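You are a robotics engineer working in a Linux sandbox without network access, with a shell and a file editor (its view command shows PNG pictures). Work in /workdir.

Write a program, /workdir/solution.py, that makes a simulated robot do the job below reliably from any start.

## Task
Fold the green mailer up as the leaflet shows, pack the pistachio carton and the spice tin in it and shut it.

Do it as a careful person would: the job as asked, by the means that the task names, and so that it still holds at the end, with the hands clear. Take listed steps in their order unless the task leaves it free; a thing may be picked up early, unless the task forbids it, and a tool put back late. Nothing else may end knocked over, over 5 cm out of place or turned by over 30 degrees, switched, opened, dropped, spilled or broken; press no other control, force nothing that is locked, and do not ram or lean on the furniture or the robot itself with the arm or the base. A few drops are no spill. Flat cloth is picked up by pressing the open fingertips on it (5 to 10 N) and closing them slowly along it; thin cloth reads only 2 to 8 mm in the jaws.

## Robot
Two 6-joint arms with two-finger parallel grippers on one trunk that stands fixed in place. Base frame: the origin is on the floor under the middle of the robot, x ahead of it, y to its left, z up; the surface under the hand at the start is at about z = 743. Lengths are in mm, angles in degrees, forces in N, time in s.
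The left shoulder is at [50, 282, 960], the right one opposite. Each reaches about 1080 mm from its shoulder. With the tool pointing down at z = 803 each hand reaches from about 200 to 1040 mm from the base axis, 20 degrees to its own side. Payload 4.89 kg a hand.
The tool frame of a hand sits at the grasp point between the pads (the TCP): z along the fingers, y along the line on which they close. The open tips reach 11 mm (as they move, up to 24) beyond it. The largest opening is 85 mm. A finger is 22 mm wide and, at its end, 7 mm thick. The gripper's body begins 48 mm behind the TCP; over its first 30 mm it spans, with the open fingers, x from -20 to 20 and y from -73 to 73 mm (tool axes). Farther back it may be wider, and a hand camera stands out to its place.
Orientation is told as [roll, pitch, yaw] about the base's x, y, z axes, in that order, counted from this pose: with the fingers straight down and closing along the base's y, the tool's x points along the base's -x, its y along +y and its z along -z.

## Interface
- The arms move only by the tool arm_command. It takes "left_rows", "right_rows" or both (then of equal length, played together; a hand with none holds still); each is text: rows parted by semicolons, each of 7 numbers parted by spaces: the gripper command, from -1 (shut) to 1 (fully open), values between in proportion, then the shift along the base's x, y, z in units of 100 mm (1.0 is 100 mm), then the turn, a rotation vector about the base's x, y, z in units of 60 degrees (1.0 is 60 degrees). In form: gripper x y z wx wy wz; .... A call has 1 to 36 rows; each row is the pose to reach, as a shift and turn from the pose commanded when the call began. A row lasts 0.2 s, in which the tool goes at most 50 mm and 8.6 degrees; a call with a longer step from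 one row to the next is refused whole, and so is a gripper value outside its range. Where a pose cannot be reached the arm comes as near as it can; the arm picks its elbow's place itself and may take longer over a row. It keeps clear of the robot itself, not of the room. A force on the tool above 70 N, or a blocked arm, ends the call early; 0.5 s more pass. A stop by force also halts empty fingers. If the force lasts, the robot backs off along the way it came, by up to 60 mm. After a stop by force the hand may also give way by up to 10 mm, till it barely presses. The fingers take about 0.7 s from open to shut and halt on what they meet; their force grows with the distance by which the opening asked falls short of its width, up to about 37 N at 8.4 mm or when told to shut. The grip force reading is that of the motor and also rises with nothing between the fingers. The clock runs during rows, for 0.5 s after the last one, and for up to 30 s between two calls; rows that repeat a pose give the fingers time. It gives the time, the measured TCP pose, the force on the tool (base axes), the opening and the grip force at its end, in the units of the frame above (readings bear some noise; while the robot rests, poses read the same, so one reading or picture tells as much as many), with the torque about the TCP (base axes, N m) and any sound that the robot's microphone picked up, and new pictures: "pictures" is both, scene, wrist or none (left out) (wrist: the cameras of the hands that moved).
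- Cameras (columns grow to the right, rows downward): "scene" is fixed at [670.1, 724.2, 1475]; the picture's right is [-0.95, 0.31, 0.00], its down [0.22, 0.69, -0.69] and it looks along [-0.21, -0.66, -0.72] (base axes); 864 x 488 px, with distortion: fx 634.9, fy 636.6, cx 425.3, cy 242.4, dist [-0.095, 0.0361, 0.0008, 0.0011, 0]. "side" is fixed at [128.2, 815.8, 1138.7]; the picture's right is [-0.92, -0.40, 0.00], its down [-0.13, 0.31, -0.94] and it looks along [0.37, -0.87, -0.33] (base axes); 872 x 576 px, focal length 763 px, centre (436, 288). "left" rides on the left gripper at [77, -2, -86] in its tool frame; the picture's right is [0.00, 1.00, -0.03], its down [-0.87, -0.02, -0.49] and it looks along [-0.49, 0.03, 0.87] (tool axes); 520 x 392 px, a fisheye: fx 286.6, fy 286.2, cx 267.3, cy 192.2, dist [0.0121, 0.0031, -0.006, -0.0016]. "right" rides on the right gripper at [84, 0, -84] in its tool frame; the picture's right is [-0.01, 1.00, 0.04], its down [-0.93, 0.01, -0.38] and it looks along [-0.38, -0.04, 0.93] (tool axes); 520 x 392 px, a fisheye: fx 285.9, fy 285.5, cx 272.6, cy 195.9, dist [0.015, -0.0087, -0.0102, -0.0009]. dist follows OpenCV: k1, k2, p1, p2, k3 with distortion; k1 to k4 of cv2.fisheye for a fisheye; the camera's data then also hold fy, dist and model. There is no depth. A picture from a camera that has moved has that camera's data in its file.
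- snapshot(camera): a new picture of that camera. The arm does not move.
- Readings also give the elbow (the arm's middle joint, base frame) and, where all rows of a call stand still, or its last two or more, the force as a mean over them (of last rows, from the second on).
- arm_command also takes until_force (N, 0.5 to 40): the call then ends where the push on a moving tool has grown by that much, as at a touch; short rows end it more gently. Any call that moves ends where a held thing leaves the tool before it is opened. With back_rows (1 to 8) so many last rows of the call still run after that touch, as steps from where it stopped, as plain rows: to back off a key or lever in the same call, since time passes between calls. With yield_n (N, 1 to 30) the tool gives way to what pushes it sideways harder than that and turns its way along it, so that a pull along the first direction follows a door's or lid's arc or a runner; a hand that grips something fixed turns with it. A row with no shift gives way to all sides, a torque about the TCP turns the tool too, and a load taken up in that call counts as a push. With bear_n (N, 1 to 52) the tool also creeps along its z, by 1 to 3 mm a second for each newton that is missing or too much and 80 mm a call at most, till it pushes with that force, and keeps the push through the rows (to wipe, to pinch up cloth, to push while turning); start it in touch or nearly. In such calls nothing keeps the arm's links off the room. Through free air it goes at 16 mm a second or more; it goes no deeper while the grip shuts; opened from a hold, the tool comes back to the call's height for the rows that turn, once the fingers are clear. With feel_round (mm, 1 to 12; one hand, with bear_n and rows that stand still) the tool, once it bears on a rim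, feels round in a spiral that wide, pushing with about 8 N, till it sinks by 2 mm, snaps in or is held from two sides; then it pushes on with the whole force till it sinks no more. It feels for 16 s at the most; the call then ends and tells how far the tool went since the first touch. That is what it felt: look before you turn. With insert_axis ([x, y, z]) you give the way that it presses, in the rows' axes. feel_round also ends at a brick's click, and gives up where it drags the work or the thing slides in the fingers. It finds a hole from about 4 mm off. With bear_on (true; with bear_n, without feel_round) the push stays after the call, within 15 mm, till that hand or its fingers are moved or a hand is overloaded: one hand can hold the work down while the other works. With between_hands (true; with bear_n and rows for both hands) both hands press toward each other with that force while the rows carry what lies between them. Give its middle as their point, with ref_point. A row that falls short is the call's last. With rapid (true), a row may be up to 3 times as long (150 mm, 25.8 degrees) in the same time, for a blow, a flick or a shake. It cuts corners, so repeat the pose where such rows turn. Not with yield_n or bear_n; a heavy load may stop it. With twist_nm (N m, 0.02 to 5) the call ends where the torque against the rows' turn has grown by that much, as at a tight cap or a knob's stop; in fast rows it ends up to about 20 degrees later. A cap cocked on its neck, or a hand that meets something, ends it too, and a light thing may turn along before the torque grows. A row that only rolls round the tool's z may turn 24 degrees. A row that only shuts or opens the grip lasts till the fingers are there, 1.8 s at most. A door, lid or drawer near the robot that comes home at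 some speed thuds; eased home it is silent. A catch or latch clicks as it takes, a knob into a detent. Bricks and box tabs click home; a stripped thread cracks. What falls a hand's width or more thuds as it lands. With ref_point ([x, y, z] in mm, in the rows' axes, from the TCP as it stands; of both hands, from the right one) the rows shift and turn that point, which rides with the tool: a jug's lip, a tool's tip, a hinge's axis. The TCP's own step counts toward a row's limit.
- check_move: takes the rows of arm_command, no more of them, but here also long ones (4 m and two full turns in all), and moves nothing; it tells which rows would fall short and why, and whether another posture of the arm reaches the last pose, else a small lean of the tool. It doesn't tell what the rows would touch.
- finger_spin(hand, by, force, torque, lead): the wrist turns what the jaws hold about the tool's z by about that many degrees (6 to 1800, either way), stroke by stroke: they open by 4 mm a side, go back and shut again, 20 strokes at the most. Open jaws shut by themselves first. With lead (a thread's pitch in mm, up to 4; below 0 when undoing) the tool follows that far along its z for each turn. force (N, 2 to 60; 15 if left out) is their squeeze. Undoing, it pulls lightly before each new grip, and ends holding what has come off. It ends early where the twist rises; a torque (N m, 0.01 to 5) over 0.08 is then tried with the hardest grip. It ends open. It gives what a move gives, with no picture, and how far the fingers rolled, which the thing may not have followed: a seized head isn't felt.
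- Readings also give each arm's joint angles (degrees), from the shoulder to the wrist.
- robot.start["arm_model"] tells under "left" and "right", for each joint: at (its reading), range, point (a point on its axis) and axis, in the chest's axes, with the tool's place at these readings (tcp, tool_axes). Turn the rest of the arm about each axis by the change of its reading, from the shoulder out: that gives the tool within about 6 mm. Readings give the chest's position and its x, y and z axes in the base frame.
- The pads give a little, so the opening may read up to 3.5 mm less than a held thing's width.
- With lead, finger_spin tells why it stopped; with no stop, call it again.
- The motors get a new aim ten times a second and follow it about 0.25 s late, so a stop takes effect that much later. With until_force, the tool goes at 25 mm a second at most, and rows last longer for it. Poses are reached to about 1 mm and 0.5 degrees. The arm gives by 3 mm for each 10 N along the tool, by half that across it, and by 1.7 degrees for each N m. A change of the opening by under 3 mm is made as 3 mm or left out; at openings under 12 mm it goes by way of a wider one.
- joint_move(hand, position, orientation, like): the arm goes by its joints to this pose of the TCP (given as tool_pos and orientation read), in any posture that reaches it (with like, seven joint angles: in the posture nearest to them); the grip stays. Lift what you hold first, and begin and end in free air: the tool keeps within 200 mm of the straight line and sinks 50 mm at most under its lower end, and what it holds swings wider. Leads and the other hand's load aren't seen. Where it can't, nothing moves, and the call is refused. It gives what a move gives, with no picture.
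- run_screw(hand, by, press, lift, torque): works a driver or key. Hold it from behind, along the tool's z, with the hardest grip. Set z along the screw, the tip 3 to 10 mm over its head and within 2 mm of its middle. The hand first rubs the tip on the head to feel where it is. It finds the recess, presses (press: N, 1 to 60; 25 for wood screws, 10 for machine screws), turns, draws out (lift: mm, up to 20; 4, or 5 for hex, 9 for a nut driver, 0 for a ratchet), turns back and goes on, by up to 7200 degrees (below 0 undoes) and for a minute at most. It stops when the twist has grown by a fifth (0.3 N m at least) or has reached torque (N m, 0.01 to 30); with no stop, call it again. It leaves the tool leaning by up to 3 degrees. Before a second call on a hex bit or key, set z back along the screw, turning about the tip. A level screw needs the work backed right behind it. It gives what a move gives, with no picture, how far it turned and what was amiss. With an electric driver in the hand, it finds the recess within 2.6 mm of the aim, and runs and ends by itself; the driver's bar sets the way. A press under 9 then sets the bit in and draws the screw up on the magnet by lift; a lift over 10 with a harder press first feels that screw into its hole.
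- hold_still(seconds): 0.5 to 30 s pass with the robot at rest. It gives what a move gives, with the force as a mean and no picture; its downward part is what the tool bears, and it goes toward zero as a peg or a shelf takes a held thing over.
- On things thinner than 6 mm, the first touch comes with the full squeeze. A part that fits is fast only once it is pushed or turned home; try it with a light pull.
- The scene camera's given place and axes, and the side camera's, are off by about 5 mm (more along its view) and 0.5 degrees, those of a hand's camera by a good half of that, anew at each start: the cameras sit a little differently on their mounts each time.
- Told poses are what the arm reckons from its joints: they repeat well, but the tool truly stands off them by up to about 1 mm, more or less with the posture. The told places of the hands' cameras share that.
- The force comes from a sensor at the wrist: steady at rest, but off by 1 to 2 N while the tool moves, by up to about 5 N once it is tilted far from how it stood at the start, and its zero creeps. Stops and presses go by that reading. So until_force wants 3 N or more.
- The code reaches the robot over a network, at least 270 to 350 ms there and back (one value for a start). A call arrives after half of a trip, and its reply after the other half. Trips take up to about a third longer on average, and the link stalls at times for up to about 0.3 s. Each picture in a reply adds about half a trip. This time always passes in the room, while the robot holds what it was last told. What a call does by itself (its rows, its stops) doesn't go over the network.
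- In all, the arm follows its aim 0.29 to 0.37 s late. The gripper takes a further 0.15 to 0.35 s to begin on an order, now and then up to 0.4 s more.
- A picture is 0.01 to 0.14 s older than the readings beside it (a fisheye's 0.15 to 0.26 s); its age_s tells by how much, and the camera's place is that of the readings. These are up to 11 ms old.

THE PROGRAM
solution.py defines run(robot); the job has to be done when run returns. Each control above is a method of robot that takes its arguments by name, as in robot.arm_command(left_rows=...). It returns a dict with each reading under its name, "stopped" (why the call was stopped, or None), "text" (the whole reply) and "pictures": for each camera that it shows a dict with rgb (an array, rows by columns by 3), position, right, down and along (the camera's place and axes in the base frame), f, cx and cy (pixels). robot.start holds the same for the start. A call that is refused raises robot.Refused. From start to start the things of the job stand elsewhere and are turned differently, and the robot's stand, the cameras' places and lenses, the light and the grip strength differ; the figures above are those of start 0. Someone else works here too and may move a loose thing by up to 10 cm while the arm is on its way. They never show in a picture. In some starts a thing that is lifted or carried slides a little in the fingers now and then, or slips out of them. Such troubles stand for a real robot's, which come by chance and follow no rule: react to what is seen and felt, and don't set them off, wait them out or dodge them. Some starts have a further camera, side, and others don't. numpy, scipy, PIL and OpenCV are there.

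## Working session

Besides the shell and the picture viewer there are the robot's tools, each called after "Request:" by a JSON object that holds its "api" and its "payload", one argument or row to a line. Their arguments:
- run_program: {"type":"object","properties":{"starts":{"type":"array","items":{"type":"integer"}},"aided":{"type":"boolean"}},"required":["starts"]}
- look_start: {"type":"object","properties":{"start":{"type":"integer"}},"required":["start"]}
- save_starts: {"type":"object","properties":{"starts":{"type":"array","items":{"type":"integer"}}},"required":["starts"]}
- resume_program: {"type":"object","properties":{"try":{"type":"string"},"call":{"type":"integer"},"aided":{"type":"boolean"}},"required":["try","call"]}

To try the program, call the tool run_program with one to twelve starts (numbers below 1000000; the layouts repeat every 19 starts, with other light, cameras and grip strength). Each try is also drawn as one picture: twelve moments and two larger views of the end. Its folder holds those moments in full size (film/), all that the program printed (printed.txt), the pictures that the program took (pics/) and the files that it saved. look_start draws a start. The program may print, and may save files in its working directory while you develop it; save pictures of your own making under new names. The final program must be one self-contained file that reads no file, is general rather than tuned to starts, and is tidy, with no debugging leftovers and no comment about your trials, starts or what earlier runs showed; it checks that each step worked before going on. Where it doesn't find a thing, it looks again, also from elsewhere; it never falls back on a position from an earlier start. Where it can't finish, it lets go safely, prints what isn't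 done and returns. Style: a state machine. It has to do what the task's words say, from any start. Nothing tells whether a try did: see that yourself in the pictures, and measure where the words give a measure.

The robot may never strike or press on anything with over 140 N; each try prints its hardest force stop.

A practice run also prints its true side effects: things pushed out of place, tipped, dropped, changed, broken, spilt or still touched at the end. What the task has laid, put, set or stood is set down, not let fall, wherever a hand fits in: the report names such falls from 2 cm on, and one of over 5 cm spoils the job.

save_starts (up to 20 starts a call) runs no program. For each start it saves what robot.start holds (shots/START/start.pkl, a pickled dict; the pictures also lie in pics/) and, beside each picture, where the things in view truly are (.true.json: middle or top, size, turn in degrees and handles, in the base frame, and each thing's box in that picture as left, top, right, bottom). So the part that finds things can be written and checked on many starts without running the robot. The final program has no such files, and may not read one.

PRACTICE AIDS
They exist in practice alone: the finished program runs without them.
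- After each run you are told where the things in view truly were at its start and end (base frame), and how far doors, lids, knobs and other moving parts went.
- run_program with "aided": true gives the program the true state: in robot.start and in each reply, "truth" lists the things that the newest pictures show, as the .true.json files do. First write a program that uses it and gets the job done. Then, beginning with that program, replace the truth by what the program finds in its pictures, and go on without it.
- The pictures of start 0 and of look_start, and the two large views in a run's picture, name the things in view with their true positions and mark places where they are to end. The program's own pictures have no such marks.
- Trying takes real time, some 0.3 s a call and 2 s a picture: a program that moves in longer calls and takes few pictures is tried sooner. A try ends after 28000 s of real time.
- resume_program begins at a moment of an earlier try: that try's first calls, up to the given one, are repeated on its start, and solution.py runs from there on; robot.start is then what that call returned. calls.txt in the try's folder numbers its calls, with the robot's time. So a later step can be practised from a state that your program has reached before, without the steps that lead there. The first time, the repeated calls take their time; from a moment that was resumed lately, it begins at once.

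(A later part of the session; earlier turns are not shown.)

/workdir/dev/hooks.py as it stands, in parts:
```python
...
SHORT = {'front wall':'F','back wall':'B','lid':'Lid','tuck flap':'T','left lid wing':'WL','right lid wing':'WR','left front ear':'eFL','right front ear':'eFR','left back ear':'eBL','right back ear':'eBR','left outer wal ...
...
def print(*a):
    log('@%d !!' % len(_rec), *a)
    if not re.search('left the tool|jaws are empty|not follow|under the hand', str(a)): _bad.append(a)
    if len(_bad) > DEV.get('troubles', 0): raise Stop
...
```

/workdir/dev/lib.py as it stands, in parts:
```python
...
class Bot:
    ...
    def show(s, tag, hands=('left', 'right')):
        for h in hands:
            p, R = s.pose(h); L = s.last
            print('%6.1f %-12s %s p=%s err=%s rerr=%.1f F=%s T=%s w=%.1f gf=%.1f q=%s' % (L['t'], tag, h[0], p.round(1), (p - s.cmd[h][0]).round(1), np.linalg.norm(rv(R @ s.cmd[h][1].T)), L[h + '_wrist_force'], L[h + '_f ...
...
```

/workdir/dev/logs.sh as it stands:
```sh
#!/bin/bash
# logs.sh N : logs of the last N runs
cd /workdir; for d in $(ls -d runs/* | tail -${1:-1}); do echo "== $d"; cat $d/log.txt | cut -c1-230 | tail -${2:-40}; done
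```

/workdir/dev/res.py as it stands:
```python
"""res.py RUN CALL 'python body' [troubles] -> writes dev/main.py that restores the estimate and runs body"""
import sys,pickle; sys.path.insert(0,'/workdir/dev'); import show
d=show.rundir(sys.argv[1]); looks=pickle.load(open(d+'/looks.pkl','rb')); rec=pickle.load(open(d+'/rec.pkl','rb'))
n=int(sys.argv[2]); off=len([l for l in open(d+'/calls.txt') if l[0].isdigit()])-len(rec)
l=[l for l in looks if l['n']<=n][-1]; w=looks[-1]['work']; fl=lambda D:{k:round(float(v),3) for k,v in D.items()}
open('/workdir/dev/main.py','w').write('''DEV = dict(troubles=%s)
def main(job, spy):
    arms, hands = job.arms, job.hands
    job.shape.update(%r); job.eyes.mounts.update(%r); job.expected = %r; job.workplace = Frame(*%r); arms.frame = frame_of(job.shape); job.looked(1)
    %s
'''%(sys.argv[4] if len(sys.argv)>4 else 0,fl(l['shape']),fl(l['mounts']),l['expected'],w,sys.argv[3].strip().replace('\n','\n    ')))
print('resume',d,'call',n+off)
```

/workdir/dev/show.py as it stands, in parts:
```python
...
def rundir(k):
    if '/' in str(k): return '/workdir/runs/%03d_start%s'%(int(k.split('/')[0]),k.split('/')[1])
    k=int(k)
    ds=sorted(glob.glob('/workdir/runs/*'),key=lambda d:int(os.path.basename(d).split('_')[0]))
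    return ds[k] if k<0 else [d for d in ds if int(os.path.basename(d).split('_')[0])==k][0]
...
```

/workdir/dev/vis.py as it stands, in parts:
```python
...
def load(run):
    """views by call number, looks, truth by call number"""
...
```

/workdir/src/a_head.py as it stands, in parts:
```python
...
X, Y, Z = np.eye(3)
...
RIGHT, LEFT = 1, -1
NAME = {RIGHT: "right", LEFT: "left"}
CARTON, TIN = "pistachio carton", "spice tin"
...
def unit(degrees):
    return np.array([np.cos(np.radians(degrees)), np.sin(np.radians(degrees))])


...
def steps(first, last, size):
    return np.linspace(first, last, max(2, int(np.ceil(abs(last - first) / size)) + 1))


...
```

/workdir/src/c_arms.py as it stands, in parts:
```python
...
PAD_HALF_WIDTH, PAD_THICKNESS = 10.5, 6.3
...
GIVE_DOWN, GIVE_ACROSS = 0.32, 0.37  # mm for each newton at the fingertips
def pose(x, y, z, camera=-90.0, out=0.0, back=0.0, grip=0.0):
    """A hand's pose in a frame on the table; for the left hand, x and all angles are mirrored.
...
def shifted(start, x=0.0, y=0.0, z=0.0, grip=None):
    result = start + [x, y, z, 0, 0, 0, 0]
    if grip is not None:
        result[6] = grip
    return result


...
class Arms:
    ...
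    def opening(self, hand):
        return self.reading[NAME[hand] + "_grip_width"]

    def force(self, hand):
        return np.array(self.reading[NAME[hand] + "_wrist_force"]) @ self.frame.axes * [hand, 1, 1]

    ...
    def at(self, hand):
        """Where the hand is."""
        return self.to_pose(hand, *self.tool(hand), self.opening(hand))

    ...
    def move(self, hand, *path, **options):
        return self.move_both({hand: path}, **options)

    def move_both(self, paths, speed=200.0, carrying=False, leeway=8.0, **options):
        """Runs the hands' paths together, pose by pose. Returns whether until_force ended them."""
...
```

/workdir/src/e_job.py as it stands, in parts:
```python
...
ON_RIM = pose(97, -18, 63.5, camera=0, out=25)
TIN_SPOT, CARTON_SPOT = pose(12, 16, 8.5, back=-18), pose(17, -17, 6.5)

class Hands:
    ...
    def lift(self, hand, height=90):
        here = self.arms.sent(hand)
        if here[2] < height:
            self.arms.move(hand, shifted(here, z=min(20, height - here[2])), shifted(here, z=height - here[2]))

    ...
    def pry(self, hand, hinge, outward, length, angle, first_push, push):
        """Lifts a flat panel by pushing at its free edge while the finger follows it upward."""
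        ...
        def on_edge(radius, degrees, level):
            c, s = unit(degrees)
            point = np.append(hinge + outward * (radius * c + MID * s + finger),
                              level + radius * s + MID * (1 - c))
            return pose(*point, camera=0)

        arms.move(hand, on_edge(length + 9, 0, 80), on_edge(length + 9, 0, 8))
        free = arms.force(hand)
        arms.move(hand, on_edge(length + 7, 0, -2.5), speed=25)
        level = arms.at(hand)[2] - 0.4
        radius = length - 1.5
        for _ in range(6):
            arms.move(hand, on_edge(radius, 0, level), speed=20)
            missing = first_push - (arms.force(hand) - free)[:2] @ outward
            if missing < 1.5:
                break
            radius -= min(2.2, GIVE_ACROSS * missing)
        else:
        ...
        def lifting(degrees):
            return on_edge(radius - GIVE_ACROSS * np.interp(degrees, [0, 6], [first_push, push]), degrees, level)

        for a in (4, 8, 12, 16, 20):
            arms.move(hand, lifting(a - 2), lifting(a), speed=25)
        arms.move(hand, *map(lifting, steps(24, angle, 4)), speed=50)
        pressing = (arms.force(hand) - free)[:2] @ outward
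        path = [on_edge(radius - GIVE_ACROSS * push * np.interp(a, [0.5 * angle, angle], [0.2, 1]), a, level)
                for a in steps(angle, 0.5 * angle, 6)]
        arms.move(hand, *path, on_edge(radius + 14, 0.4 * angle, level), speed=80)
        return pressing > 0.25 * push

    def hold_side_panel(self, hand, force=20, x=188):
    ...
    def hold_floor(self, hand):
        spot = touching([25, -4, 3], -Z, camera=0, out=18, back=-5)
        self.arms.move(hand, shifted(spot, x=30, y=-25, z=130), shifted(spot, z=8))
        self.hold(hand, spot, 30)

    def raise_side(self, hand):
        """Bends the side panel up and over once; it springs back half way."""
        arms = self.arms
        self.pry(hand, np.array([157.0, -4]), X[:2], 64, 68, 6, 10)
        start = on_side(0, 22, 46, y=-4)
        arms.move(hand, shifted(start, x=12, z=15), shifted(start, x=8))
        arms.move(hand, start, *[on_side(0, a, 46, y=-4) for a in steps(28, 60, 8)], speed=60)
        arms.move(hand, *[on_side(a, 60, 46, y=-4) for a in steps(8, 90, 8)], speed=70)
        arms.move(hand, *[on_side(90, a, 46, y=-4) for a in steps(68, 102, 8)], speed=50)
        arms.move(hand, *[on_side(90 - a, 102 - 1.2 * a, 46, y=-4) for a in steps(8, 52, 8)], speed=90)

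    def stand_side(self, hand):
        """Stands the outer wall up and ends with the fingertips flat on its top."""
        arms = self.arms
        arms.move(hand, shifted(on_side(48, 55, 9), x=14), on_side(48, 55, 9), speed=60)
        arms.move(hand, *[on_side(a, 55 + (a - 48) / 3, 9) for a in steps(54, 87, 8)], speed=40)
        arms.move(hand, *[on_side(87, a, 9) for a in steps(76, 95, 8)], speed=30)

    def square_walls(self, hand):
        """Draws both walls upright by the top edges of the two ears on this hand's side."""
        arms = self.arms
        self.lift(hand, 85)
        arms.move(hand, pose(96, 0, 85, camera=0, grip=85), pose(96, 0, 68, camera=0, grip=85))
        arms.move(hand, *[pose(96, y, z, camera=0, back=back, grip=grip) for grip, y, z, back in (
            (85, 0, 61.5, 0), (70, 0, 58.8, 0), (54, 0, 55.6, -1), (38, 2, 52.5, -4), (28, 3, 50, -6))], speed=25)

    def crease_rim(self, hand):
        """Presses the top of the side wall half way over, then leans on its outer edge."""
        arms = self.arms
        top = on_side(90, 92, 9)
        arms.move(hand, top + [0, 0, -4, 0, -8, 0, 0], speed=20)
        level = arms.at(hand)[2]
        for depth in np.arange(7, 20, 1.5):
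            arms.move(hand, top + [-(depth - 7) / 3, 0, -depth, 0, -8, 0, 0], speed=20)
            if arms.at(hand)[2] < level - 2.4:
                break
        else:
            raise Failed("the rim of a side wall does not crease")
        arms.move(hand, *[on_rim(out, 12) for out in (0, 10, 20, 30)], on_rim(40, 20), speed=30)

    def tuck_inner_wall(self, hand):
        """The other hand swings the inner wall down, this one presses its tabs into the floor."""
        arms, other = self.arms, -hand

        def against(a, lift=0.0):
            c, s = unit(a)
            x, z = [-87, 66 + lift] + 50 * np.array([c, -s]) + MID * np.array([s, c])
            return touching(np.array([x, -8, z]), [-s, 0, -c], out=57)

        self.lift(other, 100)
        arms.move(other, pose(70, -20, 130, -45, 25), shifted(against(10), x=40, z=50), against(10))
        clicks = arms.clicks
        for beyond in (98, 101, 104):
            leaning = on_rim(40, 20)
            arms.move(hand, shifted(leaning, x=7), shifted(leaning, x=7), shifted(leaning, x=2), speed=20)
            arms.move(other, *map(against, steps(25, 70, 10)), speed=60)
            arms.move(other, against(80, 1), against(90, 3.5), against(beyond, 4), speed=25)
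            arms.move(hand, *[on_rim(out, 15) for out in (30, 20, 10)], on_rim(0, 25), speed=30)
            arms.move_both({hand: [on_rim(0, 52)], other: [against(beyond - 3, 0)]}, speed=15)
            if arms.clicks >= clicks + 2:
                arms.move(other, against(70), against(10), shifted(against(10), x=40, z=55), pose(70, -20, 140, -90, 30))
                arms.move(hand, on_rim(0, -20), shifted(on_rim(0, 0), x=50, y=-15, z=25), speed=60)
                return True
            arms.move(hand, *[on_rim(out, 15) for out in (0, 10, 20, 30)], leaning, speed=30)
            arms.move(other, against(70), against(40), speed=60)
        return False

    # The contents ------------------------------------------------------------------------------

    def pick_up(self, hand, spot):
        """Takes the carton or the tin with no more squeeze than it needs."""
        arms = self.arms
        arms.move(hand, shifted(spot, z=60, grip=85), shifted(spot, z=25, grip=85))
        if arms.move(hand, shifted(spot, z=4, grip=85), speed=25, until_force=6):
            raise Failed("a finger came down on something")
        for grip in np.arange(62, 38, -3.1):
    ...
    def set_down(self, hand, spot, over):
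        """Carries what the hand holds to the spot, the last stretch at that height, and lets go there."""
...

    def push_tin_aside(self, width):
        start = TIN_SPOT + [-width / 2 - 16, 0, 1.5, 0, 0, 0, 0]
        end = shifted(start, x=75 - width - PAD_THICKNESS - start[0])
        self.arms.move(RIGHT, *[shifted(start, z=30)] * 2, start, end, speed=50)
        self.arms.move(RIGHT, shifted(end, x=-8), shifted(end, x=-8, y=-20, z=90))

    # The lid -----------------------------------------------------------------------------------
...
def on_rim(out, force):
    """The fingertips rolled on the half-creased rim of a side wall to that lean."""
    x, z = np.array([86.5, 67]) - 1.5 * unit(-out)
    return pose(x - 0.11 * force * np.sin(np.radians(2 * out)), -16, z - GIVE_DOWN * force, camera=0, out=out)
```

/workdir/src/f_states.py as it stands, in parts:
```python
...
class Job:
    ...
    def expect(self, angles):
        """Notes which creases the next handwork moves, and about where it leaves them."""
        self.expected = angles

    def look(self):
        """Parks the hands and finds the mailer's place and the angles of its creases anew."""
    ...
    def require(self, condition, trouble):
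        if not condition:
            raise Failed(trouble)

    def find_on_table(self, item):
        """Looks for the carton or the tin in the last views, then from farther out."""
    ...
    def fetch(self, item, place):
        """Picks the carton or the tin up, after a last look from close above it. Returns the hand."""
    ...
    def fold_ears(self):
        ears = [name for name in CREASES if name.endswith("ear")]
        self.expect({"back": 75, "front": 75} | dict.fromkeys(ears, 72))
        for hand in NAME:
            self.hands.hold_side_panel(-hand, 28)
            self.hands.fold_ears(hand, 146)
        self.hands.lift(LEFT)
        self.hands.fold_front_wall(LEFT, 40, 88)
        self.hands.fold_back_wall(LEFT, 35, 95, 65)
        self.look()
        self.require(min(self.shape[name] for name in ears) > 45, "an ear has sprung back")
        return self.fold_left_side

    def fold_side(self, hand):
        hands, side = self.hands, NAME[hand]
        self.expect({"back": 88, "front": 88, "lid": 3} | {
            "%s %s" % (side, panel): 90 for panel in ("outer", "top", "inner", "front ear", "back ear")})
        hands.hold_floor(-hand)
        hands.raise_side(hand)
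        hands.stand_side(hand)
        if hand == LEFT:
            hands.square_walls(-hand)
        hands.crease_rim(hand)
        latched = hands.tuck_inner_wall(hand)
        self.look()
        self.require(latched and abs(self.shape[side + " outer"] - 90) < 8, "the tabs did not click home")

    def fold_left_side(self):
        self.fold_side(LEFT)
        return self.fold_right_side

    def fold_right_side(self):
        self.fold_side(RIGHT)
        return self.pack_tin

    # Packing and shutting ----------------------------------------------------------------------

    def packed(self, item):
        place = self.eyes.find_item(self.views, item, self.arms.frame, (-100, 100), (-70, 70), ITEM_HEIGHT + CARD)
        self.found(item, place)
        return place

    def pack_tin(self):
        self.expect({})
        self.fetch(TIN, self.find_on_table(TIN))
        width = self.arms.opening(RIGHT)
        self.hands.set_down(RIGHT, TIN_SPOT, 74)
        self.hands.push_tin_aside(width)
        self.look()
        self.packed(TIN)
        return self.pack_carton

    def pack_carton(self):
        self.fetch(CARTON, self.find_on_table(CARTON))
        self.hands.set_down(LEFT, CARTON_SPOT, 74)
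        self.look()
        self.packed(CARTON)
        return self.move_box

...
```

```bash
cd /workdir && cat > dev/prylog.py <<'E'
import sys,pickle,glob; sys.path.insert(0,'/workdir/dev'); import geo,show,numpy as np
from scipy.spatial.transform import Rotation
for k in sys.argv[1:]:
    d=show.rundir(k); rec=pickle.load(open(d+'/rec.pkl','rb')); A={}; print(d); line=''
    for r in rec:
        T=r['truth']; rep=r['rep']; o,yaw=r['frame']; R=geo.rot(geo.Z,yaw)
        for n,kk in show.SHORT.items():
            if n in T: A[kk]=T[n]['now']
        if not r['tag'].startswith('pry') or not r['hands']:
            if line: print(line); line=''
            continue
        h=r['hands'][0]; n='left' if h<0 else 'right'; s='L' if h<0 else 'R'
        Q=Rotation.from_euler('xyz',rep[n+'_orientation'],degrees=True).as_matrix()@np.diag([-1.,1,-1]); p=R.T@(np.array(rep[n+'_tool_pos'])+Q[:,2]*geo.ext(rep[n+'_grip_width'])-o); F=R.T@rep[n+'_wrist_force']
        S=lambda a:np.sin(np.radians(a)); C=lambda a:np.cos(np.radians(a))
        if 'side' in r['tag']:
            a=np.cumsum([A.get(q+s,0) for q in 'oti']); z=1.5+61.1*S(a[0])+6.8*S(a[1])+60*S(a[2])-1.5*C(a[2]); a=a[2]; f=F[0]*h
        elif 'front' in r['tag']: a=A.get('F',0); z=1.5+60.5*S(a)-1.5*C(a); f=-F[1]
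        else:
            t=T.get('green mailer',{}).get('tilt',np.nan); a=t+A.get('F',0); z=1.5+113*S(t)+60.5*S(a)-1.5*C(a); f=-F[1]
        if not line: line='%d %s %s:'%(r['n'],s,r['tag'][4:16])
        line+=' [%.0f° %.1f F%.0f,%.0f]'%(a,p[2]-z,f,F[2])
E
python3 dev/prylog.py 30 40 38/1 38/14 37/1 37/14
```

```text
/workdir/runs/030_start1
9 L raise_side: [-0° 8.7 F0,0] [-0° 0.3 F1,6] [-0° 0.3 F3,-0] [0° 0.3 F8,-0] [2° 0.2 F8,-1] [5° 0.3 F11,-0] [10° 0.1 F10,0] [15° 0.1 F9,1] [20° -0.3 F8,1] [71° -0.8 F3,4] [27° 8.4 F1,0]
54 R raise_side: [0° 8.1 F1,1] [0° -0.0 F1,5] [0° 0.2 F6,0] [2° 0.1 F8,0] [5° 0.3 F11,0] [12° -0.1 F10,1] [16° -0.0 F10,1] [20° -0.5 F9,1] [71° -1.0 F3,3] [26° 9.8 F-0,0]
/workdir/runs/040_start1
79 L raise_side: [-0° 8.1 F0,0] [-0° 0.2 F3,8] [-0° 0.3 F6,2] [1° 0.3 F8,-0] [5° -0.1 F10,0] [11° -0.1 F9,0] [15° -0.0 F10,1] [19° -0.3 F9,1] [71° -1.3 F4,4] [29° 6.1 F-0,0]
135 R raise_side: [0° 9.2 F0,1] [0° 0.0 F1,7] [0° 0.2 F1,0] [0° 0.4 F9,1] [2° 0.5 F7,0] [6° 0.1 F8,0] [11° 0.3 F10,1] [16° 0.3 F9,1] [19° 0.1 F9,1] [-0° 56.2 F1,0] [-0° 35.4 F-0,1]
/workdir/runs/038_start1
40 L crease_back_: [0° 8.2 F1,0] [0° 0.3 F4,9] [0° 0.2 F5,3] [0° 0.2 F9,5] [4° 0.5 F5,-1] [9° 1.3 F5,-1] [14° -0.3 F7,-0] [19° 0.5 F5,-0] [23° -0.6 F5,-1] [57° 1.0 F5,3] [18° 16.5 F0,1]
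55 L crease_front: [1° 6.9 F-0,1] [1° -0.9 F3,8] [1° -0.8 F6,4] [1° -0.8 F9,5] [1° -0.8 F10,5] [1° -0.9 F11,5] [3° -0.6 F9,-1] [6° -0.6 F9,-1] [10° -0.7 F8,-2] [13° -0.8 F10,-2] [17° -0.5 F10,-2] [62° -3.9 F6,3] [29° 1.9 F-1,0]
/workdir/runs/038_start14
99 L crease_back_: [0° 8.5 F-0,1] [0° -0.1 F2,6] [0° -0.2 F4,2] [0° -0.1 F8,2] [4° 0.2 F5,-1] [10° -1.3 F5,-0] [14° -0.9 F6,-0] [19° 0.6 F6,0] [24° -0.8 F6,0] [57° 1.0 F4,3] [18° 17.2 F-0,0]
114 L crease_front: [1° 7.5 F-0,2] [1° -1.2 F1,6] [1° -1.2 F5,2] [1° -1.2 F9,3] [1° -1.2 F10,3] [3° -0.9 F9,-0] [6° -1.0 F9,-0] [10° -1.2 F9,-1] [13° -1.1 F8,-1] [16° -1.0 F10,-1] [61° -4.1 F7,4] [29° 2.1 F-0,1]
/workdir/runs/037_start1
43 L crease_back_: [0° 8.3 F1,1] [0° 0.3 F3,7] [0° 0.4 F3,0] [0° 0.3 F8,1] [0° 0.3 F9,1] [4° 0.3 F9,-0] [9° 1.5 F8,-1] [15° -1.0 F8,0] [19° 0.4 F8,0] [25° -1.2 F8,0] [58° -0.4 F7,4] [19° 14.2 F-0,-0]
60 L crease_front: [1° 7.4 F-1,-0] [1° -1.0 F3,9] [1° -1.1 F7,4] [1° -0.9 F9,2] [1° -0.9 F9,2] [1° -0.9 F12,5] [3° -0.8 F9,-1] [6° -0.6 F9,-2] [9° -0.6 F11,-1] [13° -0.6 F11,-2] [17° -0.7 F10,-2] [62° -3.7 F6,3] [30° 1.7 F-0,0]
/workdir/runs/037_start14
63 L crease_back_: [0° 9.0 F-0,0] [0° -0.1 F1,4] [0° 0.0 F4,1] [0° 0.0 F8,1] [4° 0.3 F8,-1] [10° -1.5 F8,0] [15° -0.7 F7,0] [19° 1.1 F6,-0] [24° -0.1 F6,-0] [58° -0.2 F4,3] [18° 17.4 F-1,0]
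78 L crease_front: [1° 7.4 F-1,0] [1° -1.2 F1,5] [1° -1.1 F6,1] [1° -1.1 F10,1] [1° -1.1 F10,1] [4° -0.9 F11,-1] [6° -0.8 F11,-1] [10° -1.0 F11,-1] [13° -1.0 F10,-2] [17° -1.0 F12,-1] [64° -3.7 F5,3] [30° 1.7 F-1,0]
```

```bash
cd /workdir && python3 dev/show.py 30 22:50 | cut -c1-200; python3 dev/show.py 30 66:92 | cut -c1-200; python3 dev/show.py 29 | grep -A3 square | cut -c1-200
```

```text
22 raise_side L(-64,-4,94 g0 F-1,1,1 pad+/iL:0) eFL=90 eFR=79 eBL=90 eBR=78 oL=90 tL=9 iL=50 F=72 B=67 Lid=7 M(-1,0,0,0)
23  L(-58,-4,63 g0 F0,1,4 pad-/iL:-0) HANDS(18, 'conn', 'conn') tL=13 iL=95
24  L(-167,-3,87 g0 F0,1,0 ) eFL=76 eBL=74 oL=47 tL=2 iL=48
25 stand_side L(-147,-16,60 g0 F-1,1,0 pad+/iL:0) oL=50
26  L(-99,-16,75 g0 F-2,0,0 pad+/iL:1) eFL=89 eBL=89 oL=90 iL=53 F=70 B=65
27  L(-97,-15,73 g0 F-1,0,4 pad+/iL:0) tL=5 iL=67
28 lift<square_walls R(23,-4,85 g0 F1,1,0 ) iL=70
30 square_walls R(97,3,52 g28 F0,-1,6 pad+/eFR:-2 pad-/eBR:-2) F=92 B=84 Lid=5
31 crease_rim L(-94,-15,71 g0 F-3,-1,10 pad-/tL:-0 pad-/iL:-0) tL=13 iL=84
32  L(-93,-15,70 g0 F-4,-3,17 pad-/tL:-1 pad-/iL:-1) tL=16
33  L(-93,-15,70 g0 F-4,-4,20 pad-/tL:-1 pad-/iL:-1) tL=18
34  L(-92,-15,69 g0 F-2,-4,21 pad-/tL:-1 pad-/iL:-1) tL=30 iL=75
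35  L(-91,-15,68 g0 F1,-4,20 pad-/tL:-1 pad-/iL:-1) tL=51 iL=61
36  L(-86,-15,70 g0 F-7,-3,22 pad-/oL:-0 pad-/tL:-0 pad-/iL:0) tL=54 iL=48
37 lift<tuck_inner_wall R(97,2,101 g28 F0,0,0 ) eFL=91 M(0,1,0,0)
40 tuck_inner_wall L(-87,-15,66 g0 F-4,0,11 pad-/oL:-0 pad-/tL:-0 pad-/iL:-0) eFL=97 eBL=97 oL=91 tL=49 iL=50 F=83 M(3,1,0,0)
41  R(-66,-8,21 g0 F2,1,1 pad+/iL:-1) eFL=94 eBL=94 tL=64 iL=96
42  R(-83,-8,20 g0 F15,0,-1 pad+/eFL:0 pad+/iL:-2) HANDS(19, 'foll+', 'pad+') eFL=90 eBL=90 iL=114 M(1,2,1,0)
43  L(-86,-14,66 g0 F-6,-2,14 pad-/tL:-1 pad-/iL:-1) HANDS(12, 'coupl+', 'pad+') tL=71 iL=109 M(-1,2,1,0)
44  L(-86,-14,65 g0 F-7,-5,34 pad-/oL:0 pad-/tL:-1 pad-/iL:-1) R(-84,-8,18 g0 F5,3,3 pad+/eFL:1 pad+/iL:-1) HANDS(13, 'coupl+', 'pad+') tL=80 iL=101 heard: click, click
45  R(70,-20,131 g0 F0,1,0 ) tL=89 iL=92 F=84
46  L(-135,-30,92 g0 F1,0,0 ) oL=90 F=87 B=87
50 hold_floor L(-29,-7,30 g0 F0,1,0 )  M(0,0,0,0)
66 raise_side R(64,-4,94 g0 F1,0,2 coupl-/T:-3 pad+/iR:0) eFL=90 eFR=78 eBL=90 eBR=78 oL=90 tL=88 iL=91 oR=86 tR=11 iR=54 F=87 B=87 Lid=5 M(0,2,1,0)
67  R(57,-4,64 g0 F0,-1,3 coupl-/Lid:-2 pad+/iR:-0) HANDS(17, 'conn', 'conn') eFR=89 eBR=89 tR=13 iR=95
68  R(167,-4,87 g0 F0,0,0 ) oR=45 tR=2 iR=47
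69 stand_side R(147,-16,60 g0 F2,0,1 pad+/iR:0) eBR=84 oR=51
70  R(98,-16,75 g0 F1,-1,3 pad+/iR:0) oR=90 iR=51
71  R(97,-16,73 g0 F0,1,5 pad+/iR:-0) tR=5 iR=68
72 crease_rim R(94,-16,71 g0 F3,-2,10 pad+/tR:-0 pad+/iR:-0) eBR=90 tR=13 iR=84
73  R(93,-16,70 g0 F3,-3,17 pad+/tR:-1 pad+/iR:-1) tR=14
75  R(91,-16,69 g0 F0,-4,18 pad+/tR:-1 pad+/iR:-1) tR=35 iR=76
76  R(90,-16,67 g0 F0,-4,17 pad+/tR:-1 pad+/iR:-1) tR=63 iR=57
77  R(86,-15,69 g0 F9,-2,18 pad+/oR:-1 pad+/tR:-1 pad+/iR:-0) tR=55 iR=48
78 lift<tuck_inner_wall L(-23,-4,100 g0 F0,1,0 coupl+/T:0)  M(-1,2,1,0)
80 tuck_inner_wall R(87,-14,66 g0 F5,2,10 pad+/oR:-0 pad+/tR:-0 pad+/iR:-0) tR=51 iR=50 M(-4,2,1,0)
81  L(67,-8,20 g0 F-1,0,1 pad-/iR:-1) tR=73 iR=90
82  L(84,-7,20 g0 F-15,-1,2 pad-/eFR:0 pad-/iR:-2) HANDS(19, 'pad-', 'coupl-') tR=70 iR=110 M(-1,5,0,0)
83  R(85,-15,64 g0 F5,-1,13 pad+/oR:0 pad+/tR:-1 pad+/iR:-1) HANDS(10, 'pad-', 'coupl-') tR=80 iR=100 B=89 M(3,7,-1,0) heard: click, click
84  L(86,-8,16 g0 F0,0,2 pad-/iR:-1) R(85,-15,63 g0 F6,-5,33 pad+/oR:-1 pad+/tR:-1 pad+/iR:-1) HANDS(10, 'pad-', 'coupl-') tR=92 iR=88 F=89
85  L(-70,-20,129 g0 F1,0,-1 ) tR=95 iR=84 M(-43,7,-1,0)
```

```bash
cd /workdir && python3 - <<'E'
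import re
p='src/e_job.py'; s=open(p).read()
def rep(a,b):
    global s
    assert s.count(a)==1,a
    s=s.replace(a,b)
rep('''            return on_edge(radius - GIVE_ACROSS * np.interp(degrees, [0, 6], [first_push, push]), degrees, level)

        for a in (4, 8, 12, 16, 20):
            arms.move(hand, lifting(a - 2), lifting(a), speed=25)
        arms.move(hand, *map(lifting, steps(24, angle, 4)), speed=50)
        pressing = (arms.force(hand) - free)[:2] @ outward
''','''            force = np.interp(degrees, [0, 6, 18, 40], [first_push, push, push + 3, push])
            return on_edge(radius - GIVE_ACROSS * force, degrees, level)

        for a0, a1 in ((2, 4), (6, 8), (10, 14), (16, 22), (24, 32)):
            arms.move(hand, *map(lifting, steps(a0, a1, 2)), speed=25)
        arms.move(hand, *map(lifting, steps(36, angle, 4)), speed=50)
        pressing = (arms.force(hand) - free) @ [*outward * unit(angle)[0], unit(angle)[1]]
''')
rep("        return pressing > 0.25 * push\n","        return pressing > 2.5\n")
rep("level = arms.at(hand)[2] - 0.4","level = arms.at(hand)[2] - 0.7")
rep('''        self.pry(hand, np.array([157.0, -4]), X[:2], 64, 68, 6, 10)
''','''        if flat and not self.pry(hand, np.array([157.0, -4]), X[:2], 64, 68, 8, 10):
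            return
''')
rep("def raise_side(self, hand):","def raise_side(self, hand, flat):")
rep("(38, 2, 52.5, -4), (28, 3, 50, -6))","(38, 0, 52.5, -2), (28, 0, 50, -2))")
rep("if arms.at(hand)[2] < level - 2.4:","if arms.at(hand)[2] < max(level - 2.4, 67):")
a=s.index("        self.lift(other, 100)\n        arms.move(other, pose(70, -20, 130"); b=s.index("    # The contents")
s=s[:a]+'''        latched = arms.clicks + 2
        leaning = on_rim(40, 20)
        for beyond in (99, 103):
            arms.move(hand, *[on_rim(out, 12) for out in (0, 10, 20, 30)], leaning, speed=30)
            self.lift(other, 100)
            arms.move(other, pose(70, -20, 130, -45, 25), shifted(against(10), x=40, z=50), against(10))
            arms.move(hand, shifted(leaning, x=7), shifted(leaning, x=7), shifted(leaning, x=2), speed=20)
            arms.move(other, *map(against, steps(25, 70, 10)), speed=60)
            arms.move(other, against(80, 1), against(90, 3.5), against(beyond, 4), speed=25)
            arms.move(hand, *[on_rim(out, 15) for out in (30, 20, 10)], on_rim(0, 25), speed=30)
            if arms.clicks < latched:
                arms.move_both({hand: [on_rim(0, 52)], other: [against(beyond - 3, 0)]}, speed=15)
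            arms.move(other, against(70), against(10), shifted(against(10), x=40, z=55), pose(70, -20, 140, -70, 30))
            if arms.clicks < latched and loose_ears:
                arms.move(hand, on_rim(0, 20), speed=30)
                self.square_walls(other)
            if arms.clicks < latched:
                arms.move(hand, on_rim(0, 62), speed=15)
            if arms.clicks >= latched:
                break
        self.lift(other, 100)
        arms.move(hand, on_rim(0, -20), shifted(on_rim(0, 0), x=50, y=-15, z=25), speed=60)
        return arms.clicks >= latched

'''+s[b:]
rep("def tuck_inner_wall(self, hand):","def tuck_inner_wall(self, hand, loose_ears):")
rep('''        arms.move(hand, *[on_rim(out, 12) for out in (0, 10, 20, 30)], on_rim(40, 20), speed=30)
''','')
rep("half way over, then leans on its outer edge.","half way over.")
rep('''    def push_tin_aside(self, width):
        start = TIN_SPOT + [-width / 2 - 16, 0, 1.5, 0, 0, 0, 0]
        end = shifted(start, x=75 - width - PAD_THICKNESS - start[0])
        self.arms.move(RIGHT, *[shifted(start, z=30)] * 2, start, end, speed=50)
        self.arms.move(RIGHT, shifted(end, x=-8), shifted(end, x=-8, y=-20, z=90))
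''','''    def push_tin_aside(self, hand, width):
        start = TIN_SPOT + [-width / 2 - 16, 0, 1.5, 0, 0, 0, 0]
        end = shifted(start, x=75 - width - PAD_THICKNESS - start[0])
        self.arms.move(hand, *[shifted(start, z=30)] * 2, start, end, speed=50)
        self.arms.move(hand, shifted(end, x=-8), shifted(end, x=-8, y=-20, z=90))
''')
open(p,'w').write(s)
p='src/f_states.py'; s=open(p).read()
a=s.index("    def fold_side(self, hand):"); b=s.index("    # Packing and shutting")
s=s[:a]+'''    def raise_side(self, hand):
        outer, top, inner = (NAME[hand] + " " + panel for panel in ("outer", "top", "inner"))
        self.expect({"back": self.shape["back"], outer: 47, inner: 47})
        self.hands.hold_floor(-hand)
        self.hands.raise_side(hand, flat=self.shape[top] + self.shape[inner] < 15)
        self.look()
        self.require(min(self.shape[outer], self.shape[top] + self.shape[inner]) > 30, "the side panel is not creased")

    def tuck_side(self, hand):
        hands, side = self.hands, NAME[hand]
        self.expect({"back": 88, "front": 88, "lid": 3} | {
            "%s %s" % (side, panel): 90 for panel in ("outer", "top", "inner", "front ear", "back ear")})
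        hands.hold_floor(-hand)
        hands.stand_side(hand)
        if hand == LEFT:
            hands.square_walls(-hand)
        hands.crease_rim(hand)
        latched = hands.tuck_inner_wall(hand, loose_ears=hand == LEFT)
        self.look()
        self.require(latched and abs(self.shape[side + " outer"] - 90) < 8, "the tabs did not click home")

    def raise_left_side(self):
        self.raise_side(LEFT)
        return self.tuck_left_side

    def tuck_left_side(self):
        self.tuck_side(LEFT)
        return self.raise_right_side

    def raise_right_side(self):
        self.raise_side(RIGHT)
        return self.tuck_right_side

    def tuck_right_side(self):
        self.tuck_side(RIGHT)
        return self.pack_tin

'''+s[b:]
rep("return self.fold_left_side","return self.raise_left_side")
rep('''        self.fetch(TIN, self.find_on_table(TIN))
        width = self.arms.opening(RIGHT)
        self.hands.set_down(RIGHT, TIN_SPOT, 74)
        self.hands.push_tin_aside(width)
''','''        hand = self.tin_side = self.fetch(TIN, self.find_on_table(TIN))
        width = self.arms.opening(hand)
        self.hands.set_down(hand, TIN_SPOT, 74)
        self.hands.push_tin_aside(hand, width)
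''')
rep('''        self.fetch(CARTON, self.find_on_table(CARTON))
        self.hands.set_down(LEFT, CARTON_SPOT, 74)
''','''        hand = self.fetch(CARTON, self.find_on_table(CARTON))
        self.hands.set_down(hand, shifted(CARTON_SPOT, x=-17 * hand * self.tin_side), 74)
''')
open(p,'w').write(s)
E
sed -i 's/pose(17, -17, 6.5)/pose(0, -17, 6.5)/' src/e_job.py
cat > dev/ed.py <<'E'
"""from ed import *; with F('e') as f: f.rep(a,b); f.cut(start,end,new)"""
import glob
class F:
    def __init__(s,k): s.p=glob.glob('/workdir/src/%s_*.py'%k)[0] if len(k)==1 else k
    def __enter__(s): s.s=open(s.p).read(); return s
    def rep(s,a,b):
        assert s.s.count(a)==1,(s.s.count(a),a); s.s=s.s.replace(a,b)
    def cut(s,a,b,new):
        i=s.s.index(a); j=s.s.index(b,i); s.s=s.s[:i]+new+s.s[j:]
    def __exit__(s,t,*a):
        if not t: open(s.p,'w').write(s.s)
E
python3 dev/res.py 40/1 75 'job.run(job.raise_left_side)' 1 && ./mk; sed -n 141,146p runs/040_start1/calls.txt | cut -c1-80
```

```text
resume /workdir/runs/040_start1 call 144
141 326.3 s arm_command
142 327.6 s hold_still
143 327.9 s snapshot
144 328.4 s snapshot
145 333.6 s arm_command
146 335.4 s arm_command
```

Request:
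{"api": "resume_program", "payload": {
  "try": "040_start1",
  "call": 142,
  "aided": true
}}

```text
start 1: the program ran to its end; ended at 533 s after 91 calls; force stops 0; side effects: none; picture: runs/041_start1/film.png
truly, at the start (base frame, mm): green mailer middle [484.0, 28.0, 751.0], turned -85.0 degrees; pistachio carton middle [472.0, 373.0, 759.0], turned 35.0 degrees; green mailer inside top [488.0, 28.0, 753.0], turned -85.0 degrees; spice tin middle [543.0, -266.0, 758.0], turned -43.0 degrees; green mailer right inner wall middle [499.0, -163.0, 751.0], turned to 0.0 degrees (shut 90.0, open 0.0); green mailer right wall top middle [496.0, -130.0, 751.0], turned to 0.0 degrees (shut 90.0, open 0.0); green mailer right outer wall middle [494.0, -96.0, 751.0], turned to -0.0 degrees (shut 90.0, open 0.0); green mailer right back ear middle [578.0, -80.0, 751.0], turned to 0.0 degrees (shut 90.0, open 0.0); green mailer left lid wing middle [648.0, 145.0, 751.0], turned to 0.0 degrees (shut 90.0, open 0.0); mailer leaflet middle [883.0, 101.0, 882.0], turned -78.0 degrees; green mailer right front ear middle [408.0, -94.0, 751.0], turned to -0.0 degrees (shut 90.0, open 0.0); green mailer left back ear middle [560.0, 149.0, 751.0], turned to 0.0 degrees (shut 90.0, open 0.0); green mailer right lid wing middle [665.0, -63.0, 751.0], turned to 0.0 degrees (shut 90.0, open 0.0); green mailer left inner wall middle [469.0, 218.0, 751.0], turned to 0.0 degrees (shut 90.0, open 0.0); green mailer back wall middle [571.0, 35.0, 751.0], turned to -0.0 degrees (shut 90.0, open 0.0); green mailer left wall top middle [471.0, 185.0, 751.0], turned to 0.0 degrees (shut 90.0, open 0.0)
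truly, at the end (base frame, mm): green mailer middle [456.0, 25.0, 751.0], turned -82.0 degrees; pistachio carton middle [472.0, 373.0, 759.0], turned 35.0 degrees; green mailer inside top [460.0, 25.0, 753.0], turned -82.0 degrees; spice tin middle [543.0, -266.0, 758.0], turned -43.0 degrees; green mailer left lid wing middle [503.0, 137.0, 868.0], turned to 0.0 degrees (shut 90.0, open 0.0); green mailer right lid wing middle [531.0, -70.0, 868.0], turned to 0.1 degrees (shut 90.0, open 0.0); green mailer left wall top middle [444.0, 114.0, 812.0], turned to 90.1 degrees (shut 90.0, open 0.0); green mailer tuck flap middle [521.0, 34.0, 949.0], turned to 1.3 degrees (shut 90.0, open 0.0); green mailer right front ear middle [435.0, -77.0, 781.0], turned to 71.4 degrees (shut 90.0, open 0.0); green mailer left front ear middle [411.0, 110.0, 781.0], turned to 89.5 degrees (shut 90.0, open 0.0); green mailer right inner wall middle [481.0, -161.0, 765.0], turned to 28.6 degrees (shut 90.0, open 0.0); green mailer left outer wall middle [443.0, 118.0, 782.0], turned to 89.5 degrees (shut 90.0, open 0.0); green mailer left inner wall middle [444.0, 110.0, 782.0], turned to 89.3 degrees (shut 90.0, open 0.0); green mailer right back ear middle [503.0, -67.0, 781.0], turned to 71.5 degrees (shut 90.0, open 0.0); green mailer lid middle [517.0, 33.0, 867.0], turned to -0.5 degrees (shut 90.0, open 0.0); green mailer left back ear middle [476.0, 119.0, 781.0], turned to 89.5 degrees (shut 90.0, open 0.0)
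truly, parts that move: green mailer right inner wall turns from 90 (shut) to 0 (open) degrees: 0 at the start, 0 to 60.4 on the way, 28.6 at the end; green mailer right wall top turns from 90 (shut) to 0 (open) degrees: 0 at the start, -1.5 to 14.5 on the way, -1.5 at the end; green mailer right outer wall turns from 90 (shut) to 0 (open) degrees: -0 at the start, -0 to 6.9 on the way, 0.3 at the end; green mailer right back ear turns from 90 (shut) to 0 (open) degrees: 0 at the start, -1.1 to 139 on the way, 71.5 at the end; green mailer left lid wing turns from 90 (shut) to 0 (open) degrees: 0 at the start, 0 to 0 on the way, 0 at the end; green mailer right front ear turns from 90 (shut) to 0 (open) degrees: -0 at the start, -2 to 139.3 on the way, 71.4 at the end; green mailer left back ear turns from 90 (shut) to 0 (open) degrees: 0 at the start, -1.1 to 138.5 on the way, 89.5 at the end; green mailer right lid wing turns from 90 (shut) to 0 (open) degrees: 0 at the start, 0 to 0.2 on the way, 0.1 at the end
```

```bash
cd /workdir && dev/logs.sh 1
```

```text
== runs/041_start1
@0  m1.00 F=70 B=68 eFL=91 eBL=81 eFR=84 eBR=70
@22 raise left side m0.91 err 0.1 0.6 -0.2 y-0.1 B=64? eFL=91(72!) eBL=82(72!) oL=48 iL=53(48!) eFR=85(72!)
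@50 tuck left side m0.87 err 1.5 0.4 -0.2 y-0.1 F=96? B=87? Lid=0 eFL=92 eBL=90 oL=88 tL=87 iL=90 eFR=85(71!)
@73 raise right side m0.79 err 1.8 0.1 -0.2 y-0.2 B=87? eFR=85(71!) oR=-0? iR=28
@73 !! raise right side: the side panel is not creased
@79 raise right side m0.79 err 1.7 0.0 -0.2 y-0.3 B=88? eFR=85(71!) oR=-0? iR=28
@91 raise right side m0.79 err 1.9 0.4 -0.2 y-0.3 B=88? tL=87(90!) eFR=85(71!) oR=-0? iR=28
@91 !! raise right side: the side panel is not creased
```

```bash
cd /workdir && python3 dev/prylog.py 41;  python3 dev/show.py -1 23:50 | cut -c1-200
```

```text
/workdir/runs/041_start1
4 L raise_side: [-0° 7.6 F-0,0] [-0° 0.3 F3,9] [-0° 0.3 F7,2] [1° 0.2 F8,-0] [5° 0.3 F11,0] [12° -0.0 F12,2] [21° -0.3 F12,2] [31° -0.7 F12,4] [71° -1.1 F4,4] [28° 6.7 F0,0]
54 R raise_side: [0° 8.8 F0,1] [0° -0.3 F2,6] [0° -0.1 F2,3] [0° -0.1 F8,3] [2° 0.1 F8,-0] [6° -0.1 F11,1] [13° -0.2 F11,2] [22° -0.4 F12,3] [32° -0.6 F11,5] [71° -1.1 F4,5] [30° 3.8 F-1,0]
23 hold_floor<tuck_side R(25,-3,14 g0 F1,0,1 ) F=67 B=63 eFL=72 eFR=72 eBL=72 eBR=71 oL=47 tL=2 iL=48 M(0,-1,0,0)
26 stand_side<tuck_side L(-147,-17,60 g0 F0,1,0 pad-/iL:-0) oL=50
27  L(-99,-17,74 g0 F-1,1,2 pad-/iL:0) B=61 eFL=89 eBL=89 oL=89 tL=3 iL=54
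28  L(-97,-17,72 g0 F-1,-1,6 pad-/iL:-0) tL=6 iL=71
29 lift<square_walls R(23,-3,85 g0 F1,0,-1 ) iL=75 M(0,0,0,0)
30 square_walls<tuck_side R(96,1,68 g85 F1,0,1 ) F=66
31  R(96,1,52 g27 F1,0,5 coupl-/Lid:0 pad+/eFR:-2 pad-/eBR:-2 coupl-/WR:0) F=88 B=87
32 crease_rim<tuck_side L(-94,-16,71 g0 F-4,-2,10 pad-/tL:-0 pad-/iL:-0) tL=12 iL=86
33  L(-93,-16,70 g0 F-4,-1,17 pad-/tL:-1 pad-/iL:-1) tL=15
34  L(-92,-16,70 g0 F-4,-2,21 pad-/tL:-1 pad-/iL:-1) tL=19 iL=82
35  L(-91,-16,69 g0 F0,-3,20 pad-/tL:-1 pad-/iL:-1) tL=37 iL=77
36  L(-91,-16,64 g0 F0,-2,16 pad-/oL:1 pad-/tL:-1 pad-/iL:-1) oL=87 tL=86 iL=44
37 tuck_inner_wall<tuck_side L(-86,-16,69 g0 F-7,-4,23 pad-/oL:-1 pad-/tL:-1 pad-/iL:0) oL=90 tL=60 M(1,0,0,0)
40  L(-87,-15,66 g0 F-3,0,12 pad+/oL:-0 pad+/tL:-0 pad+/iL:0) F=84 B=84 tL=56 M(5,0,0,0)
41  R(-67,-8,20 g0 F2,1,1 pad+/iL:-1) tL=80 iL=84
42  R(-83,-7,21 g0 F19,-1,4 pad+/eFL:-0 pad+/iL:-3) HANDS(19, 'foll+', 'pad+') F=82 tL=70 iL=110 M(2,2,1,0)
43  L(-86,-15,65 g0 F-7,-1,15 pad-/oL:1 pad-/tL:-1 pad-/iL:-1) HANDS(10, 'coupl+', 'pad+') tL=76 iL=105 M(-2,2,2,0)
44  L(-85,-16,64 g0 F-7,-3,35 pad-/oL:-0 pad-/tL:-1 pad-/iL:-1) R(-85,-7,17 g0 F5,2,3 pad+/eFL:1 pad+/iL:-2) HANDS(11, 'coupl+', 'pad+') tL=84 iL=96 heard: click, click
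45  R(70,-19,139 g0 F0,1,1 ) F=85 tL=91 iL=90
46  L(-135,-31,92 g0 F1,1,0 ) F=87 B=87
```

```bash
cd /workdir && ALL=1 python3 dev/show.py -1 62:91 | cut -c1-200
```

```text
62 pry<raise_side R(222,-5,33 g0 F11,-2,5 pad+/iR:-3) F=88 B=87 eFL=90 eFR=71 eBL=90 eBR=71 oL=90 tR=14 iR=17 tL=90 iL=89 M(-1,0,0,0)
63  R(192,-5,58 g0 F4,-1,5 pad+/iR:-2) tR=10 iR=60
64  R(237,-5,35 g0 F-1,0,0 ) tR=1 iR=28
65 raise_side<raise_side R(233,-5,7 g0 F0,1,1 ) 
66  R(199,-5,38 g0 F1,1,1 pad-/iR:-1) oR=5 tR=6 iR=45
67  R(63,-5,93 g0 F1,0,1 ) 
68  R(57,-5,62 g0 F0,0,1 ) HANDS(17, 'conn', 'conn') oR=0
69  R(167,-5,87 g0 F0,0,1 ) tR=-2 iR=28
70 park<look L(-185,-60,255 g85 F0,1,0 ) R(185,-61,256 g85 F1,1,1 )  M(-2,0,0,0)
71 settle<park 
74 park<let_go L(-185,-60,255 g85 F0,1,-1 ) R(184,-60,255 g85 F1,1,0 ) 
75 settle<park 
76 park<look L(-185,-60,255 g85 F0,1,0 ) R(185,-60,255 g85 F1,1,0 ) 
77 settle<park 
80 hold_floor<raise_side L(-24,-4,15 g0 F0,0,0 ) 
81 hold<hold_floor L(-25,-4,6 g0 F-6,-6,24 pad-/floor:-0 coupl-/F:0) 
82  L(-25,-4,6 g0 F-5,-6,29 pad-/floor:-0 coupl-/F:0) 
83 raise_side<raise_side R(233,-5,6 g0 F0,0,1 ) 
84  R(199,-4,37 g0 F2,0,0 pad-/iR:-2) oR=7 tR=6 iR=44
85  R(63,-4,92 g0 F0,0,1 ) 
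86  R(57,-5,61 g0 F0,0,1 ) HANDS(17, 'conn', 'conn') oR=0
87  R(167,-4,86 g0 F0,0,1 ) tR=-2 iR=29
88 park<look L(-185,-60,255 g85 F0,1,1 ) R(185,-60,255 g85 F1,0,1 ) 
89 settle<park 
```

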